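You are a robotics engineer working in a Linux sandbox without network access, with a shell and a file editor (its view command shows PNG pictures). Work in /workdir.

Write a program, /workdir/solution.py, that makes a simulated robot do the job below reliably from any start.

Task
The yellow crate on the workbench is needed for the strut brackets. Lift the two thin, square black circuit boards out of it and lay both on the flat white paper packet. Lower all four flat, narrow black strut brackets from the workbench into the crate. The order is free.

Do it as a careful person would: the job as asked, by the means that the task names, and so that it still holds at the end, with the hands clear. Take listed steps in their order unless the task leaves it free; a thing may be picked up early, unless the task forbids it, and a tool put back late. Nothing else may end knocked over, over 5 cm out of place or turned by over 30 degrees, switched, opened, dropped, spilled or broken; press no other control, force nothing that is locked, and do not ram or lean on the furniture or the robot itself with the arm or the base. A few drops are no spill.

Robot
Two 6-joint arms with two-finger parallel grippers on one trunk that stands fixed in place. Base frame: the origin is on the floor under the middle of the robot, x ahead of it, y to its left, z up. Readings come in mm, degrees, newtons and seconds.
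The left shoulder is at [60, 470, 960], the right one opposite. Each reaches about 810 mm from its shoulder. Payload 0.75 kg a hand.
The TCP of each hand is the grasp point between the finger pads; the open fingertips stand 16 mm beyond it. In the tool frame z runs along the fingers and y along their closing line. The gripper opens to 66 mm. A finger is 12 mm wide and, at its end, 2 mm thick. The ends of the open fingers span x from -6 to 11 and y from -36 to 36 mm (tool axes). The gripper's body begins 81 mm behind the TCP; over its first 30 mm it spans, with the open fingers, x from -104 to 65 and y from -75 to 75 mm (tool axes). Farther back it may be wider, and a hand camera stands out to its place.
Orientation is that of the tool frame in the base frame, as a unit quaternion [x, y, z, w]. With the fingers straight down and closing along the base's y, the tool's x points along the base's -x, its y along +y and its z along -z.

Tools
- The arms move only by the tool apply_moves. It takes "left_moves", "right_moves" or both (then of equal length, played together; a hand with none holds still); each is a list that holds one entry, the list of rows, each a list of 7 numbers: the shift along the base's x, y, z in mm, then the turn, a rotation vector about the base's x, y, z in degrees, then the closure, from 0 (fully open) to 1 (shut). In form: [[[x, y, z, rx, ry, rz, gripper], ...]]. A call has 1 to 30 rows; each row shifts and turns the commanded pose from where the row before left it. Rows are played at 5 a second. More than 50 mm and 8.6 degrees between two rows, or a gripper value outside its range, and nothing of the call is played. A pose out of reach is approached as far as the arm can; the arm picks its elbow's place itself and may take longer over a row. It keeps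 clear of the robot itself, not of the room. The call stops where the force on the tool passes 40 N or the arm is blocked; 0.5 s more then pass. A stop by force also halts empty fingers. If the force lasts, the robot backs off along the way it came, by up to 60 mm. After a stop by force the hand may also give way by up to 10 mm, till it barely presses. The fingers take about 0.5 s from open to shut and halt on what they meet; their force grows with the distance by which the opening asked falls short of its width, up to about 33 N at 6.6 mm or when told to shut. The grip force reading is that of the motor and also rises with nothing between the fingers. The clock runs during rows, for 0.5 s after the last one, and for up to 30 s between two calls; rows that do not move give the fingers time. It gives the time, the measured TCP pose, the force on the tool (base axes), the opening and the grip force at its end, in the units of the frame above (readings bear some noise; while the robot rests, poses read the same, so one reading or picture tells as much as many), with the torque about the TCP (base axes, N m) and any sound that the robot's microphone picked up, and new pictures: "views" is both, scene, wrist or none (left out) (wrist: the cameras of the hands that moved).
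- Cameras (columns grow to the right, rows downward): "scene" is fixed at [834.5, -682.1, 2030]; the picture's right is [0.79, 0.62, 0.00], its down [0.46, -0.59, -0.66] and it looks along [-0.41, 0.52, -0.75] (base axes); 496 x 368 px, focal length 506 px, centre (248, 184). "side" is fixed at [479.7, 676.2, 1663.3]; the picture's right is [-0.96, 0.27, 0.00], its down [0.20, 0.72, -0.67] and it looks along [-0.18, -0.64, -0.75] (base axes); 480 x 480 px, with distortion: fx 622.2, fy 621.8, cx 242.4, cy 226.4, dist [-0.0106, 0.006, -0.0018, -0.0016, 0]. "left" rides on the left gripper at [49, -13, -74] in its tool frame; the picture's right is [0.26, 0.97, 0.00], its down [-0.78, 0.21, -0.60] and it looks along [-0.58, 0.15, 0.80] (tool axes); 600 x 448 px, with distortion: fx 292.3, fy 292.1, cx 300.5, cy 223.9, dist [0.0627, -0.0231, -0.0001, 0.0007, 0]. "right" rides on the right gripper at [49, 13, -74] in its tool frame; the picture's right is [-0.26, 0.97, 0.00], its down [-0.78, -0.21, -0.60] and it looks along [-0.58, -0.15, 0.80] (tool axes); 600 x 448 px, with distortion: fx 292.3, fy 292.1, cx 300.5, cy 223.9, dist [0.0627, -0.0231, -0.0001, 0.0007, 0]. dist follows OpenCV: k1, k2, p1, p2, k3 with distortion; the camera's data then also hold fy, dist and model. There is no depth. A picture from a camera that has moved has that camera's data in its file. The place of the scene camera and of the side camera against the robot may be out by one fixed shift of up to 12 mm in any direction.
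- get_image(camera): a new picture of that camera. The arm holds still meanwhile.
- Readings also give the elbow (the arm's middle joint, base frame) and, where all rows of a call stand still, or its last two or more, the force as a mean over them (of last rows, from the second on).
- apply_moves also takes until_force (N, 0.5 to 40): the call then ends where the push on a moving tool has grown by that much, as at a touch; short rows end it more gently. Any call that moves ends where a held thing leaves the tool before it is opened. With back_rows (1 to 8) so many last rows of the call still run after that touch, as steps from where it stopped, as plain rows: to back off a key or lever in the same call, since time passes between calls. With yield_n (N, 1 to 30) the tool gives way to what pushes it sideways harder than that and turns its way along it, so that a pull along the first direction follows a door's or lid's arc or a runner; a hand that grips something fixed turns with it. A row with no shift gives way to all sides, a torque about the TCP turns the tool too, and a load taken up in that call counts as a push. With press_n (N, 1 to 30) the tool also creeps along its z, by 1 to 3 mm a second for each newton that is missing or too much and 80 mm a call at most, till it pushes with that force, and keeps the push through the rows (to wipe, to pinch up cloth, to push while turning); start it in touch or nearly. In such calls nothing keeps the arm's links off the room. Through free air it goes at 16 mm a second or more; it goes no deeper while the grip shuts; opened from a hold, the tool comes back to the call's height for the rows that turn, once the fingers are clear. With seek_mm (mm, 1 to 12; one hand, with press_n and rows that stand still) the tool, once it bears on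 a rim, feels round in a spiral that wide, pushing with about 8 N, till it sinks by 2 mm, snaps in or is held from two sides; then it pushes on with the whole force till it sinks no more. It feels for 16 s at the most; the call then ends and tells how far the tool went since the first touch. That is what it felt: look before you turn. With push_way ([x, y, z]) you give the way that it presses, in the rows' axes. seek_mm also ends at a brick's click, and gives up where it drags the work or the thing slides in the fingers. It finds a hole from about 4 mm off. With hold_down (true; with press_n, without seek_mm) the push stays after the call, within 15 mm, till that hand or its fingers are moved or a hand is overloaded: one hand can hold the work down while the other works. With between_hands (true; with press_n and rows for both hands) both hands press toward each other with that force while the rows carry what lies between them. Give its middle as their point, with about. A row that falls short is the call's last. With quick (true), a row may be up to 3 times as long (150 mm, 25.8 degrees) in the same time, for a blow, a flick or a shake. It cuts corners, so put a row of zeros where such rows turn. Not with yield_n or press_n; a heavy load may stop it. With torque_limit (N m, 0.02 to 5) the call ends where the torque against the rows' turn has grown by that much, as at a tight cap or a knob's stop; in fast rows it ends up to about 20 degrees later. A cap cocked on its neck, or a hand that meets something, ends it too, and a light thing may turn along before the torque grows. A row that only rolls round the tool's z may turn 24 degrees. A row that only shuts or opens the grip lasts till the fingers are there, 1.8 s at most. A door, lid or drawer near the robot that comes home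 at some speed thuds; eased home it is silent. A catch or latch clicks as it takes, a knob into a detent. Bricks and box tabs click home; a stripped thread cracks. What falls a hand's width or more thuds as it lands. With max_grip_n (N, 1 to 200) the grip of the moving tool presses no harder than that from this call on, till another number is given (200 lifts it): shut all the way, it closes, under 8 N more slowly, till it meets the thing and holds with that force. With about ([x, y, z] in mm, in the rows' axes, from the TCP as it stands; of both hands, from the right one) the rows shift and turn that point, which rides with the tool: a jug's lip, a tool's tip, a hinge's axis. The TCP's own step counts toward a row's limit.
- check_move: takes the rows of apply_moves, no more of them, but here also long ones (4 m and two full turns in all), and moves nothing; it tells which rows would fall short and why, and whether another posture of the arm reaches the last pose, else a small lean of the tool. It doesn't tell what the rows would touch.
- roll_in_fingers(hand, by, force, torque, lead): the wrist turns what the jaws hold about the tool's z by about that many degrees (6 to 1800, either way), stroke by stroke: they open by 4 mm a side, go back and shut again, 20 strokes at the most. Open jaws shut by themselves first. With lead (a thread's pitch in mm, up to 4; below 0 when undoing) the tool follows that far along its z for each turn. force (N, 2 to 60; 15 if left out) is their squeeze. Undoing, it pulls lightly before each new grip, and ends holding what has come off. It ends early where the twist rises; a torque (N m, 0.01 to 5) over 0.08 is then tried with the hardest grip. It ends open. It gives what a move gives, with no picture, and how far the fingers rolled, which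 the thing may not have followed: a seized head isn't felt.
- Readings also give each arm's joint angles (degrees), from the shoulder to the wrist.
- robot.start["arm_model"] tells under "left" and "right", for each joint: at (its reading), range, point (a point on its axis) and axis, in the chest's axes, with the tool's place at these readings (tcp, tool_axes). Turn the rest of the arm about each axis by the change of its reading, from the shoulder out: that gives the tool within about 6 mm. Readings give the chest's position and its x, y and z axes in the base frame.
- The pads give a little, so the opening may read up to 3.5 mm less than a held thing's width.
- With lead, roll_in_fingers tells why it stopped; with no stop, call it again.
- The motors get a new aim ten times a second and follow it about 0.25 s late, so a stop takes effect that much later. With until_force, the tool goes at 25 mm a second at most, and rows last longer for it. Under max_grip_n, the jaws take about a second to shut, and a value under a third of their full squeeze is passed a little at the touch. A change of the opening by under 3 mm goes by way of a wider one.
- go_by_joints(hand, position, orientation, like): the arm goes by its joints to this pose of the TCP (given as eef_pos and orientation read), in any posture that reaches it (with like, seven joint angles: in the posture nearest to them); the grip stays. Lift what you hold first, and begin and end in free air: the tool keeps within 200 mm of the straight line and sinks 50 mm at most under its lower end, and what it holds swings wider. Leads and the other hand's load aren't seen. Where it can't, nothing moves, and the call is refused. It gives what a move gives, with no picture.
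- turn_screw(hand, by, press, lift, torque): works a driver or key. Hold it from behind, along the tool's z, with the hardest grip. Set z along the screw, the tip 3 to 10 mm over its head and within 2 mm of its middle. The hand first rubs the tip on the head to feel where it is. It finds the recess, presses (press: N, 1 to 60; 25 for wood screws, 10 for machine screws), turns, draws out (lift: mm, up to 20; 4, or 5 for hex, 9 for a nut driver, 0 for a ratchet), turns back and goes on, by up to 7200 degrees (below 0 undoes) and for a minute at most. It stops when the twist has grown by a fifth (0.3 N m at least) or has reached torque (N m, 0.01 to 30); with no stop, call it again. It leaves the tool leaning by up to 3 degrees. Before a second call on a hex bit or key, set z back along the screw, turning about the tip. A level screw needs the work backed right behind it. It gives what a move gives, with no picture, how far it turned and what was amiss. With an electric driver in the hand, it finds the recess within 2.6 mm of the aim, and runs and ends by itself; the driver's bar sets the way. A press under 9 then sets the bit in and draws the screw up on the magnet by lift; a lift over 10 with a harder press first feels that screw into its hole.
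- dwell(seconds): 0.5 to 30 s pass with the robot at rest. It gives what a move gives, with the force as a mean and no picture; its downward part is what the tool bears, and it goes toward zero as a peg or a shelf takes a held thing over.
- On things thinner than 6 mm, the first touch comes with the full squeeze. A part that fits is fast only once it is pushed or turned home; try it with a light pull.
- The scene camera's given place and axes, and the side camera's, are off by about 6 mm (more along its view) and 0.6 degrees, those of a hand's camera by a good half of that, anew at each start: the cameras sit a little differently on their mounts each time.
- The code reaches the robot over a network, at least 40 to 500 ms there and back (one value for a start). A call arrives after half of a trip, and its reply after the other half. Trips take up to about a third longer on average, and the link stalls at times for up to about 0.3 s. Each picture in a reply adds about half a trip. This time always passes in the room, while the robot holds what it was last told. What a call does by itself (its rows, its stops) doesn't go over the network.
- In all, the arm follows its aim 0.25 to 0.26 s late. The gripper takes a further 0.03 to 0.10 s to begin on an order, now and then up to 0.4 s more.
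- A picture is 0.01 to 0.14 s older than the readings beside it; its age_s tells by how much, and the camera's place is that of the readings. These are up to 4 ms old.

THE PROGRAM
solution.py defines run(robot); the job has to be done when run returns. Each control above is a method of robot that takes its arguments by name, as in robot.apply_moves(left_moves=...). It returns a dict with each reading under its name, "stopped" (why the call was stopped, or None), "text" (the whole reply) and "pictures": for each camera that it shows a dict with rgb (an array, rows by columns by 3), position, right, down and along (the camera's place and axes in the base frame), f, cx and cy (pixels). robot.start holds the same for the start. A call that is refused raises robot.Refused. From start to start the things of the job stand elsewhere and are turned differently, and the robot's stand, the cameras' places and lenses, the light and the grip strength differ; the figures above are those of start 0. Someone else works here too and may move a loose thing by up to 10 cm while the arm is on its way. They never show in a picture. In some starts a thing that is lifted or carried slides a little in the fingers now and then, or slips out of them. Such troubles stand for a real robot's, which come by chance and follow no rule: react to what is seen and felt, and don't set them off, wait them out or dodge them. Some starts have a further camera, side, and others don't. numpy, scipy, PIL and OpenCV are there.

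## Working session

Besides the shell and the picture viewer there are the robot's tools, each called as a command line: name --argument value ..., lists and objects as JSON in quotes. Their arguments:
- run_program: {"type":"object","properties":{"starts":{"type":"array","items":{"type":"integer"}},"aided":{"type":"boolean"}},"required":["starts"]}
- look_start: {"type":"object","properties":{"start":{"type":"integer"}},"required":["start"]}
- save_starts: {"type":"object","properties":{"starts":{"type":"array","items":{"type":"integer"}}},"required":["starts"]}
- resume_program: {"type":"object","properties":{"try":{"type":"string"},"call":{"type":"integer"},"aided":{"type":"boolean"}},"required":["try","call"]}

Start 0 reads:
time_s: 0.0
left_eef_pos: [299.5, 292.3, 1158.0]
left_orientation: [0.0, 1.0, 0.003, -0.003]
left_wrist_force: [0.1, 0.0, -0.2]
left_ft_torque: [0.01, -0.05, 0.04]
left_opening: 65.9
left_grasp_force: 0.0
left_joint angles: [36.5, -8.5, 0.0, 80.6, 0.1, 108.4, 36.5]
left_elbow: [72.0, 461.0, 1265.8]
right_eef_pos: [300.7, -470.5, 1158.3]
right_orientation: [0.002, 1.0, -0.001, -0.003]
right_wrist_force: [-0.3, 0.1, 0.6]
right_ft_torque: [-0.03, 0.04, -0.03]
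right_opening: 65.9
right_grasp_force: 0.2
right_joint angles: [-0.1, -19.2, 0.0, 90.7, -0.1, 108.9, 0.1]
right_elbow: [17.0, -470.1, 1262.9]
chest position: [0.1, 0.1, 960.1]
chest axes: [[1.0, 0.0, 0.0], [0.0, 1.0, 0.0], [0.0, 0.0, 1.0]]
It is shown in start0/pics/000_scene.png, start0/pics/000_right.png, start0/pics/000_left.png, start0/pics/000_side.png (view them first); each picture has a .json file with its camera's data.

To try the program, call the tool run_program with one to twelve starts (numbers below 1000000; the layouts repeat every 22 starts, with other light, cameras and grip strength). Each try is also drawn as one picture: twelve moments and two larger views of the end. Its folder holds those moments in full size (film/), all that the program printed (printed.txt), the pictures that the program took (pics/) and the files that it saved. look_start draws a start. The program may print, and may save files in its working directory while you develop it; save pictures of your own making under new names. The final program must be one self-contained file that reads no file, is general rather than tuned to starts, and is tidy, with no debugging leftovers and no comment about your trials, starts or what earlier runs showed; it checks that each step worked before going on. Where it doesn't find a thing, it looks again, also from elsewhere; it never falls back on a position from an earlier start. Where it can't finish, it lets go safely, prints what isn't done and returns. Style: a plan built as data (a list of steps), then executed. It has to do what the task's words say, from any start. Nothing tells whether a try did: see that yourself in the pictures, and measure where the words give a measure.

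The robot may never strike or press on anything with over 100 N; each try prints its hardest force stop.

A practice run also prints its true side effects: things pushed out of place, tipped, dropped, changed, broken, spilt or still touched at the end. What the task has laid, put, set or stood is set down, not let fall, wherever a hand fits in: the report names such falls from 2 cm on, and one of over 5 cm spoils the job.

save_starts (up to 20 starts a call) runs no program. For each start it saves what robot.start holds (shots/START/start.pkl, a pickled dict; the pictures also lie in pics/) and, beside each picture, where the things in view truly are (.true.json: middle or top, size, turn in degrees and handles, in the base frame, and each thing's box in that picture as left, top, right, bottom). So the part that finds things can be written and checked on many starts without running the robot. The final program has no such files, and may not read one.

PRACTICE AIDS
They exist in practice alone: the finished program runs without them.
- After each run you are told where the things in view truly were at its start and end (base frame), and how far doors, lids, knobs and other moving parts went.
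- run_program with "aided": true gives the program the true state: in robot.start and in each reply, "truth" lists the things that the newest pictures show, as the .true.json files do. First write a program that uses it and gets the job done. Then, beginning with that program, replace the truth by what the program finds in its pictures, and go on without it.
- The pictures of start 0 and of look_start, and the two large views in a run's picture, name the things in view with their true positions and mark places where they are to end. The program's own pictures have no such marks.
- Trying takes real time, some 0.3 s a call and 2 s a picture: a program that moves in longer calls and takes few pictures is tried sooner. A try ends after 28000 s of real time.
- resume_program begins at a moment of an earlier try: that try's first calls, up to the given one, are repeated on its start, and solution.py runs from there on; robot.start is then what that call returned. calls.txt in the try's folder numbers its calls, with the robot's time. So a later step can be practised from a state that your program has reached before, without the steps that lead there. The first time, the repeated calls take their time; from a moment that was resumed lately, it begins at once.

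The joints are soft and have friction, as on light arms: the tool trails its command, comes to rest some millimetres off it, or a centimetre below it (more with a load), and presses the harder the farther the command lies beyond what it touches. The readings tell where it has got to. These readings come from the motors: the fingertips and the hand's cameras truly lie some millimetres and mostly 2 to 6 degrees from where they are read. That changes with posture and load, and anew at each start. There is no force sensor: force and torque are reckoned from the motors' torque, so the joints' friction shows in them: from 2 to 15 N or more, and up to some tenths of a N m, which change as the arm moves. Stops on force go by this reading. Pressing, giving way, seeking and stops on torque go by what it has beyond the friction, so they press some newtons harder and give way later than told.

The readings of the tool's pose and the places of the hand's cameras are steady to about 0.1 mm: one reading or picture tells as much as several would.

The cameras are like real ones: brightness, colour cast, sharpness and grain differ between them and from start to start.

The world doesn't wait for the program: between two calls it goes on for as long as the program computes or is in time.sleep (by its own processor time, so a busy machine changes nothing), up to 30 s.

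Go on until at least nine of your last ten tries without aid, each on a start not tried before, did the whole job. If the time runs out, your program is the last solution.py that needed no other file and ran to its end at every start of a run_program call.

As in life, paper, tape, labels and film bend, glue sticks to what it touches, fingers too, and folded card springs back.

```bash
cd /workdir; ls -laR . | head -50; for f in start0/pics/*.json; do echo $f; cat $f; echo; done; nproc; python3 -c "import cv2, numpy, scipy; print(cv2.__version__, numpy.__version__, scipy.__version__)"; pip list 2>/dev/null
```

```text
.:
total 16
drwxr-xr-x  4 agent agent 4096 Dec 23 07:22 .
drwxr-xr-x 22 root  root  4096 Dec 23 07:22 ..
drwxr-xr-x  2 agent agent 4096 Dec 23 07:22 pics
drwxr-xr-x  3 agent agent 4096 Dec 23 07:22 start0

./pics:
total 8
drwxr-xr-x 2 agent agent 4096 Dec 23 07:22 .
drwxr-xr-x 4 agent agent 4096 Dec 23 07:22 ..

./start0:
total 12
drwxr-xr-x 3 agent agent 4096 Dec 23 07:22 .
drwxr-xr-x 4 agent agent 4096 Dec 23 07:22 ..
drwxr-xr-x 2 agent agent 4096 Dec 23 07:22 pics

./start0/pics:
total 1476
drwxr-xr-x 2 agent agent   4096 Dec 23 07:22 .
drwxr-xr-x 3 agent agent   4096 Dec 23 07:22 ..
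-rw-r--r-- 1 agent agent    275 Jan  1  1970 000_left.json
-rw-r--r-- 1 agent agent 404357 Jan  1  1970 000_left.png
-rw-r--r-- 1 agent agent    278 Jan  1  1970 000_right.json
-rw-r--r-- 1 agent agent 421485 Jan  1  1970 000_right.png
-rw-r--r-- 1 agent agent    196 Jan  1  1970 000_scene.json
-rw-r--r-- 1 agent agent 316782 Jan  1  1970 000_scene.png
-rw-r--r-- 1 agent agent    274 Jan  1  1970 000_side.json
-rw-r--r-- 1 agent agent 337155 Jan  1  1970 000_side.png
start0/pics/000_left.json
{"position": [251.0, 278.9, 1231.6], "right": [-0.2541, 0.9671, 0.0049], "down": [0.7796, 0.2018, 0.5929], "along": [0.5725, 0.1546, -0.8052], "f": 292.3, "cx": 300.5, "cy": 223.9, "fy": 292.1, "dist": [0.0627, -0.0231, -0.0001, 0.0007, 0], "model": "radial", "age_s": 0.049}
start0/pics/000_right.json
{"position": [252.4, -456.7, 1233.2], "right": [0.2613, 0.9653, -0.0032], "down": [0.7776, -0.2085, 0.5932], "along": [0.5719, -0.1575, -0.8051], "f": 292.3, "cx": 300.5, "cy": 223.9, "fy": 292.1, "dist": [0.0627, -0.0231, -0.0001, 0.0007, 0], "model": "radial", "age_s": 0.041}
start0/pics/000_scene.json
{"position": [834.5, -682.1, 2030.0], "right": [0.7861, 0.6181, 0.0], "down": [0.4628, -0.5886, -0.6629], "along": [-0.4097, 0.5211, -0.7487], "f": 505.5, "cx": 248.0, "cy": 184.0, "age_s": 0.096}
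start0/pics/000_side.json
{"position": [479.7, 676.2, 1663.3], "right": [-0.9617, 0.2741, 0.0], "down": [0.2046, 0.718, -0.6653], "along": [-0.1824, -0.6398, -0.7466], "f": 622.2, "cx": 242.4, "cy": 226.4, "fy": 621.8, "dist": [-0.0106, 0.006, -0.0018, -0.0016, 0], "model": "radial", "age_s": 0.069}
2
4.12.0 2.3.5 1.16.1
```

View /workdir/start0/pics/000_scene.png

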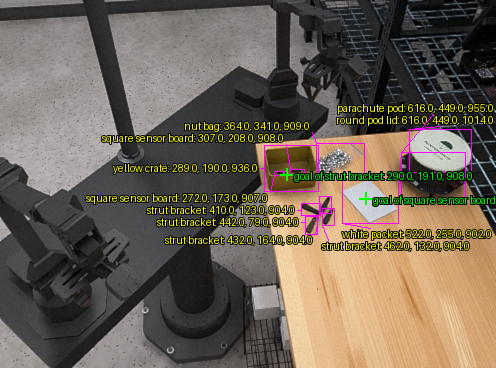

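View /workdir/start0/pics/000_right.png

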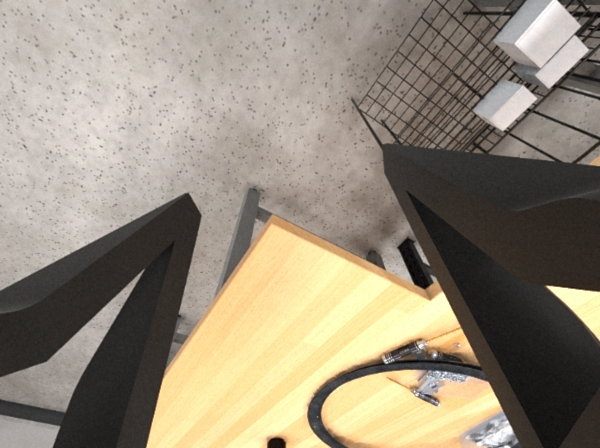

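View /workdir/start0/pics/000_left.png

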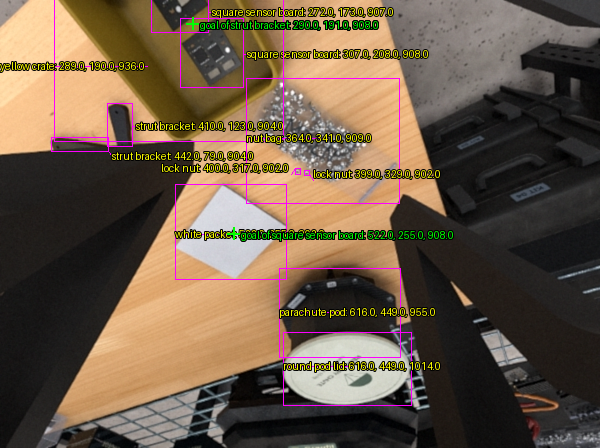

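View /workdir/start0/pics/000_side.png

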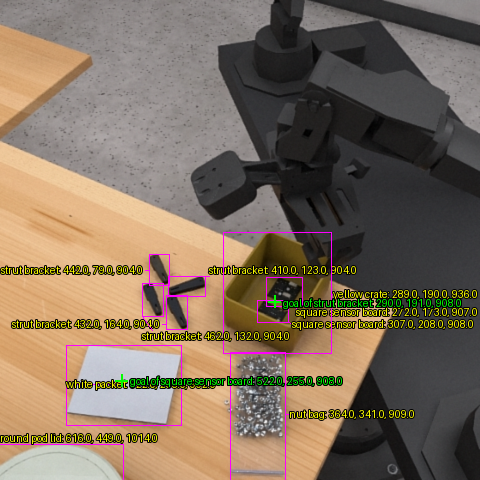

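save_starts --starts '[0,1,2,3,4,5,6,7,8,9,10,11,12,13,14,15,16,17,18,19]'

```text
shots/0: start.pkl, pics/000_scene.true.json, pics/000_right.true.json, pics/000_left.true.json, pics/000_side.true.json
shots/1: start.pkl, pics/000_scene.true.json, pics/000_right.true.json, pics/000_left.true.json, pics/000_side.true.json
shots/2: start.pkl, pics/000_scene.true.json, pics/000_right.true.json, pics/000_left.true.json, pics/000_side.true.json
shots/3: start.pkl, pics/000_scene.true.json, pics/000_right.true.json, pics/000_left.true.json, pics/000_side.true.json
shots/4: start.pkl, pics/000_scene.true.json, pics/000_right.true.json, pics/000_left.true.json, pics/000_side.true.json
shots/5: start.pkl, pics/000_scene.true.json, pics/000_right.true.json, pics/000_left.true.json, pics/000_side.true.json
shots/6: start.pkl, pics/000_scene.true.json, pics/000_right.true.json, pics/000_left.true.json, pics/000_side.true.json
shots/7: start.pkl, pics/000_scene.true.json, pics/000_right.true.json, pics/000_left.true.json, pics/000_side.true.json
shots/8: start.pkl, pics/000_scene.true.json, pics/000_right.true.json, pics/000_left.true.json, pics/000_side.true.json
shots/9: start.pkl, pics/000_scene.true.json, pics/000_right.true.json, pics/000_left.true.json, pics/000_side.true.json
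shots/10: start.pkl, pics/000_scene.true.json, pics/000_right.true.json, pics/000_left.true.json, pics/000_side.true.json
shots/11: start.pkl, pics/000_scene.true.json, pics/000_right.true.json, pics/000_left.true.json, pics/000_side.true.json
shots/12: start.pkl, pics/000_scene.true.json, pics/000_right.true.json, pics/000_left.true.json, pics/000_side.true.json
shots/13: start.pkl, pics/000_scene.true.json, pics/000_right.true.json, pics/000_left.true.json, pics/000_side.true.json
shots/14: start.pkl, pics/000_scene.true.json, pics/000_right.true.json, pics/000_left.true.json, pics/000_side.true.json
shots/15: start.pkl, pics/000_scene.true.json, pics/000_right.true.json, pics/000_left.true.json, pics/000_side.true.json
shots/16: start.pkl, pics/000_scene.true.json, pics/000_right.true.json, pics/000_left.true.json, pics/000_side.true.json
shots/17: start.pkl, pics/000_scene.true.json, pics/000_right.true.json, pics/000_left.true.json, pics/000_side.true.json
shots/18: start.pkl, pics/000_scene.true.json, pics/000_right.true.json, pics/000_left.true.json, pics/000_side.true.json
shots/19: start.pkl, pics/000_scene.true.json, pics/000_right.true.json, pics/000_left.true.json, pics/000_side.true.json
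```

save_starts --starts '[20,21,22,23,24,25,26,27,28,29,30,31,32,33,34,35,36,37,38,39]'

```text
shots/20: start.pkl, pics/000_scene.true.json, pics/000_right.true.json, pics/000_left.true.json, pics/000_side.true.json
shots/21: start.pkl, pics/000_scene.true.json, pics/000_right.true.json, pics/000_left.true.json, pics/000_side.true.json
shots/22: start.pkl, pics/000_scene.true.json, pics/000_right.true.json, pics/000_left.true.json, pics/000_side.true.json
shots/23: start.pkl, pics/000_scene.true.json, pics/000_right.true.json, pics/000_left.true.json, pics/000_side.true.json
shots/24: start.pkl, pics/000_scene.true.json, pics/000_right.true.json, pics/000_left.true.json, pics/000_side.true.json
shots/25: start.pkl, pics/000_scene.true.json, pics/000_right.true.json, pics/000_left.true.json, pics/000_side.true.json
shots/26: start.pkl, pics/000_scene.true.json, pics/000_right.true.json, pics/000_left.true.json, pics/000_side.true.json
shots/27: start.pkl, pics/000_scene.true.json, pics/000_right.true.json, pics/000_left.true.json, pics/000_side.true.json
shots/28: start.pkl, pics/000_scene.true.json, pics/000_right.true.json, pics/000_left.true.json, pics/000_side.true.json
shots/29: start.pkl, pics/000_scene.true.json, pics/000_right.true.json, pics/000_left.true.json, pics/000_side.true.json
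shots/30: start.pkl, pics/000_scene.true.json, pics/000_right.true.json, pics/000_left.true.json, pics/000_side.true.json
shots/31: start.pkl, pics/000_scene.true.json, pics/000_right.true.json, pics/000_left.true.json, pics/000_side.true.json
shots/32: start.pkl, pics/000_scene.true.json, pics/000_right.true.json, pics/000_left.true.json, pics/000_side.true.json
shots/33: start.pkl, pics/000_scene.true.json, pics/000_right.true.json, pics/000_left.true.json, pics/000_side.true.json
shots/34: start.pkl, pics/000_scene.true.json, pics/000_right.true.json, pics/000_left.true.json, pics/000_side.true.json
shots/35: start.pkl, pics/000_scene.true.json, pics/000_right.true.json, pics/000_left.true.json, pics/000_side.true.json
shots/36: start.pkl, pics/000_scene.true.json, pics/000_right.true.json, pics/000_left.true.json, pics/000_side.true.json
shots/37: start.pkl, pics/000_scene.true.json, pics/000_right.true.json, pics/000_left.true.json, pics/000_side.true.json
shots/38: start.pkl, pics/000_scene.true.json, pics/000_right.true.json, pics/000_left.true.json, pics/000_side.true.json
shots/39: start.pkl, pics/000_scene.true.json, pics/000_right.true.json, pics/000_left.true.json, pics/000_side.true.json
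```

```bash
cd /workdir; ls -R shots/0; cat shots/0/pics/000_scene.true.json; echo; python3 -c "
import pickle
s=pickle.load(open('shots/0/start.pkl','rb'))
for k,v in s.items():
    if k=='pictures':
        for c,p in v.items(): print(c,{a:(b if a!='rgb' else b.shape) for a,b in p.items()})
    else: print(k,repr(v))
"
```

```text
shots/0:
pics
start.pkl

shots/0/pics:
000_left.json
000_left.png
000_left.true.json
000_right.json
000_right.png
000_right.true.json
000_scene.json
000_scene.png
000_scene.true.json
000_side.json
000_side.png
000_side.true.json
{"time_s": 0.0, "things": [{"name": "square sensor board", "centre": [272.0, 173.0, 907.0], "size": [40.0, 40.0, 4.0], "yaw": -45.0, "tilt": 1, "foot_top_z": [904.0, 910.0], "box": [274, 171, 287, 175]}, {"name": "white packet", "centre": [522.0, 255.0, 902.0], "size": [100.0, 130.0, 5.0], "yaw": -113.0, "tilt": 0, "foot_top_z": [900.0, 905.0], "box": [342, 179, 398, 223]}, {"name": "square sensor board", "centre": [307.0, 208.0, 908.0], "size": [40.0, 40.0, 4.0], "yaw": -45.0, "tilt": 1, "foot_top_z": [905.0, 910.0], "box": [290, 169, 304, 174]}, {"name": "strut bracket", "centre": [410.0, 123.0, 904.0], "size": [56.0, 16.0, 9.0], "yaw": -174.0, "tilt": 0, "foot_top_z": [900.0, 909.0], "box": [301, 203, 320, 215]}, {"name": "yellow crate", "centre": [289.0, 190.0, 936.0], "size": [110.0, 140.0, 70.0], "yaw": -45.0, "tilt": 1, "foot_top_z": [900.0, 972.0], "box": [264, 145, 318, 191]}, {"name": "strut bracket", "centre": [432.0, 164.0, 904.0], "size": [56.0, 16.0, 9.0], "yaw": -81.0, "tilt": 0, "foot_top_z": [900.0, 909.0], "box": [319, 196, 331, 213]}, {"name": "strut bracket", "centre": [462.0, 132.0, 904.0], "size": [56.0, 16.0, 9.0], "yaw": -82.0, "tilt": 0, "foot_top_z": [900.0, 909.0], "box": [322, 208, 334, 225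]}, {"name": "strut bracket", "centre": [442.0, 79.0, 904.0], "size": [56.0, 16.0, 9.0], "yaw": -79.0, "tilt": 0, "foot_top_z": [900.0, 909.0], "box": [305, 216, 317, 234]}, {"name": "nut bag", "centre": [364.0, 341.0, 909.0], "size": [66.0, 173.0, 19.0], "yaw": -18.0, "tilt": 0, "foot_top_z": [900.0, 919.0], "box": [316, 143, 364, 175]}, {"name": "lock nut", "centre": [400.0, 317.0, 902.0], "size": [6.0, 5.0, 4.0], "yaw": -45.0, "tilt": 0, "foot_top_z": [900.0, 904.0]}, {"name": "lock nut", "centre": [399.0, 329.0, 902.0], "size": [6.0, 5.0, 4.0], "yaw": -25.0, "tilt": 0, "foot_top_z": [900.0, 904.0]}, {"name": "round pod lid", "centre": [616.0, 449.0, 1014.0], "size": [168.0, 168.0, 8.0], "yaw": -17.0, "tilt": 0, "foot_top_z": [1010.0, 1018.0], "box": [409, 129, 471, 172]}, {"name": "parachute pod", "centre": [616.0, 449.0, 955.0], "size": [179.0, 179.0, 110.0], "yaw": -17.0, "tilt": 0, "foot_top_z": [900.0, 1010.0], "box": [401, 152, 465, 198]}]}
stopped None
text 'time_s: 0.0\nleft_eef_pos: [299.5, 292.3, 1158.0]\nleft_orientation: [0.0, 1.0, 0.003, -0.003]\nleft_wrist_force: [0.1, 0.0, -0.2]\nleft_ft_torque: [0.01, -0.05, 0.04]\nleft_opening: 65.9\nleft_grasp_force: 0.0\nleft_joint angles: [36.5, -8.5, 0.0, 80.6, 0.1, 108.4, 36.5]\nleft_elbow: [72.0, 461.0, 1265.8]\nright_eef_pos: [300.7, -470.5, 1158.3]\nright_orientation: [0.002, 1.0, -0.001, -0.003]\nright_wrist_force: [-0.3, 0.1, 0.6]\nright_ft_torque: [-0.03, 0.04, -0.03]\nright_opening: 65.9\nright_grasp_force: 0.2\nright_joint angles: [-0.1, -19.2, 0.0, 90.7, -0.1, 108.9, 0.1]\nright_elbow: [17.0, -470.1, 1262.9]\nchest position: [0.1, 0.1, 960.1]\nchest axes: [[1.0, 0.0, 0.0], [0.0, 1.0, 0.0], [0.0, 0.0, 1.0]]'
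time_s 0.0
left_eef_pos [299.5, 292.3, 1158.0]
left_orientation [0.0, 1.0, 0.003, -0.003]
left_wrist_force [0.1, 0.0, -0.2]
left_ft_torque [0.01, -0.05, 0.04]
left_opening 65.9
left_grasp_force 0.0
left_joint angles [36.5, -8.5, 0.0, 80.6, 0.1, 108.4, 36.5]
left_elbow [72.0, 461.0, 1265.8]
right_eef_pos [300.7, -470.5, 1158.3]
right_orientation [0.002, 1.0, -0.001, -0.003]
right_wrist_force [-0.3, 0.1, 0.6]
right_ft_torque [-0.03, 0.04, -0.03]
right_opening 65.9
right_grasp_force 0.2
right_joint angles [-0.1, -19.2, 0.0, 90.7, -0.1, 108.9, 0.1]
right_elbow [17.0, -470.1, 1262.9]
chest position [0.1, 0.1, 960.1]
chest axes [[1.0, 0.0, 0.0], [0.0, 1.0, 0.0], [0.0, 0.0, 1.0]]
scene {'position': array([ 834.5, -682.1, 2030. ]), 'right': array([0.7861, 0.6181, 0.    ]), 'down': array([ 0.4628, -0.5886, -0.6629]), 'along': array([-0.4097,  0.5211, -0.7487]), 'f': 505.5, 'cx': 248.0, 'cy': 184.0, 'age_s': 0.096, 'rgb': (368, 496, 3)}
right {'position': array([ 252.4, -456.7, 1233.2]), 'right': array([ 0.2613,  0.9653, -0.0032]), 'down': array([ 0.7776, -0.2085,  0.5932]), 'along': array([ 0.5719, -0.1575, -0.8051]), 'f': 292.3, 'cx': 300.5, 'cy': 223.9, 'fy': 292.1, 'dist': array([ 0.0627, -0.0231, -0.0001,  0.0007,  0.    ]), 'model': 'radial', 'age_s': 0.041, 'rgb': (448, 600, 3)}
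left {'position': array([ 251. ,  278.9, 1231.6]), 'right': array([-0.2541,  0.9671,  0.0049]), 'down': array([0.7796, 0.2018, 0.5929]), 'along': array([ 0.5725,  0.1546, -0.8052]), 'f': 292.3, 'cx': 300.5, 'cy': 223.9, 'fy': 292.1, 'dist': array([ 0.0627, -0.0231, -0.0001,  0.0007,  0.    ]), 'model': 'radial', 'age_s': 0.049, 'rgb': (448, 600, 3)}
side {'position': array([ 479.7,  676.2, 1663.3]), 'right': array([-0.9617,  0.2741,  0.    ]), 'down': array([ 0.2046,  0.718 , -0.6653]), 'along': array([-0.1824, -0.6398, -0.7466]), 'f': 622.2, 'cx': 242.4, 'cy': 226.4, 'fy': 621.8, 'dist': array([-0.0106,  0.006 , -0.0018, -0.0016,  0.    ]), 'model': 'radial', 'age_s': 0.069, 'rgb': (480, 480, 3)}
arm_model {'left': {'at': [36.53, -8.55, 0.0, 80.64, 0.06, 108.41, 36.46], 'range': [[-175.0, 175.0], [-104.0, 70.0], [0.0, 0.0], [2.0, 178.0], [-175.0, 175.0], [-105.0, 126.0], [-175.0, 175.0]], 'point': [[60.0, 470.0, -48.0], [60.0, 470.0, 0.0], [60.0, 470.0, 0.0], [71.5, 461.5, 305.5], [224.4, 348.2, 367.0], [300.9, 291.6, 397.7], [300.1, 292.0, 293.0]], 'axis': [[0.0, 0.0, -1.0], [0.5952, 0.8036, 0.0], [0.0, 0.0, 0.0], [0.5952, 0.8036, 0.0], [-0.7647, 0.5664, -0.3074], [0.5954, 0.8034, -0.001], [0.0077, -0.0045, 1.0]], 'slides': [False, False, False, False, False, False, False], 'tcp': [299.4, 292.5, 198.0], 'tool_axes': [[-1.0, 0.0007, 0.0069], [0.0007, 1.0, 0.0045], [-0.0069, 0.0045, -1.0]]}, 'right': {'at': [-0.09, -19.23, 0.0, 90.71, -0.05, 108.89, 0.09], 'range': [[-175.0, 175.0], [-104.0, 70.0], [0.0, 0.0], [2.0, 178.0], [-175.0, 175.0], [-105.0, 126.0], [-175.0, 175.0]], 'point': [[60.0, -470.0, -48.1], [60.0, -470.0, 0.0], [60.0, -470.0, 0.0], [17.4, -469.9, 302.9], [207.1, -470.2, 366.4], [301.9, -470.4, 398.2], [301.2, -470.5, 293.4]], 'axis': [[0.0, 0.0, 1.0], [0.0016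, 1.0, 0.0], [0.0, 0.0, 0.0], [0.0016, 1.0, 0.0], [0.9482, -0.0015, 0.3176], [0.0019, 1.0, -0.0009], [-0.0065, -0.0008, -1.0]], 'slides': [False, False, False, False, False, False, False], 'tcp': [300.7, -470.6, 198.4], 'tool_axes': [[-1.0, 0.0043, 0.0057], [0.0042, 1.0, -0.0009], [-0.0057, -0.0008, -1.0]]}}
```

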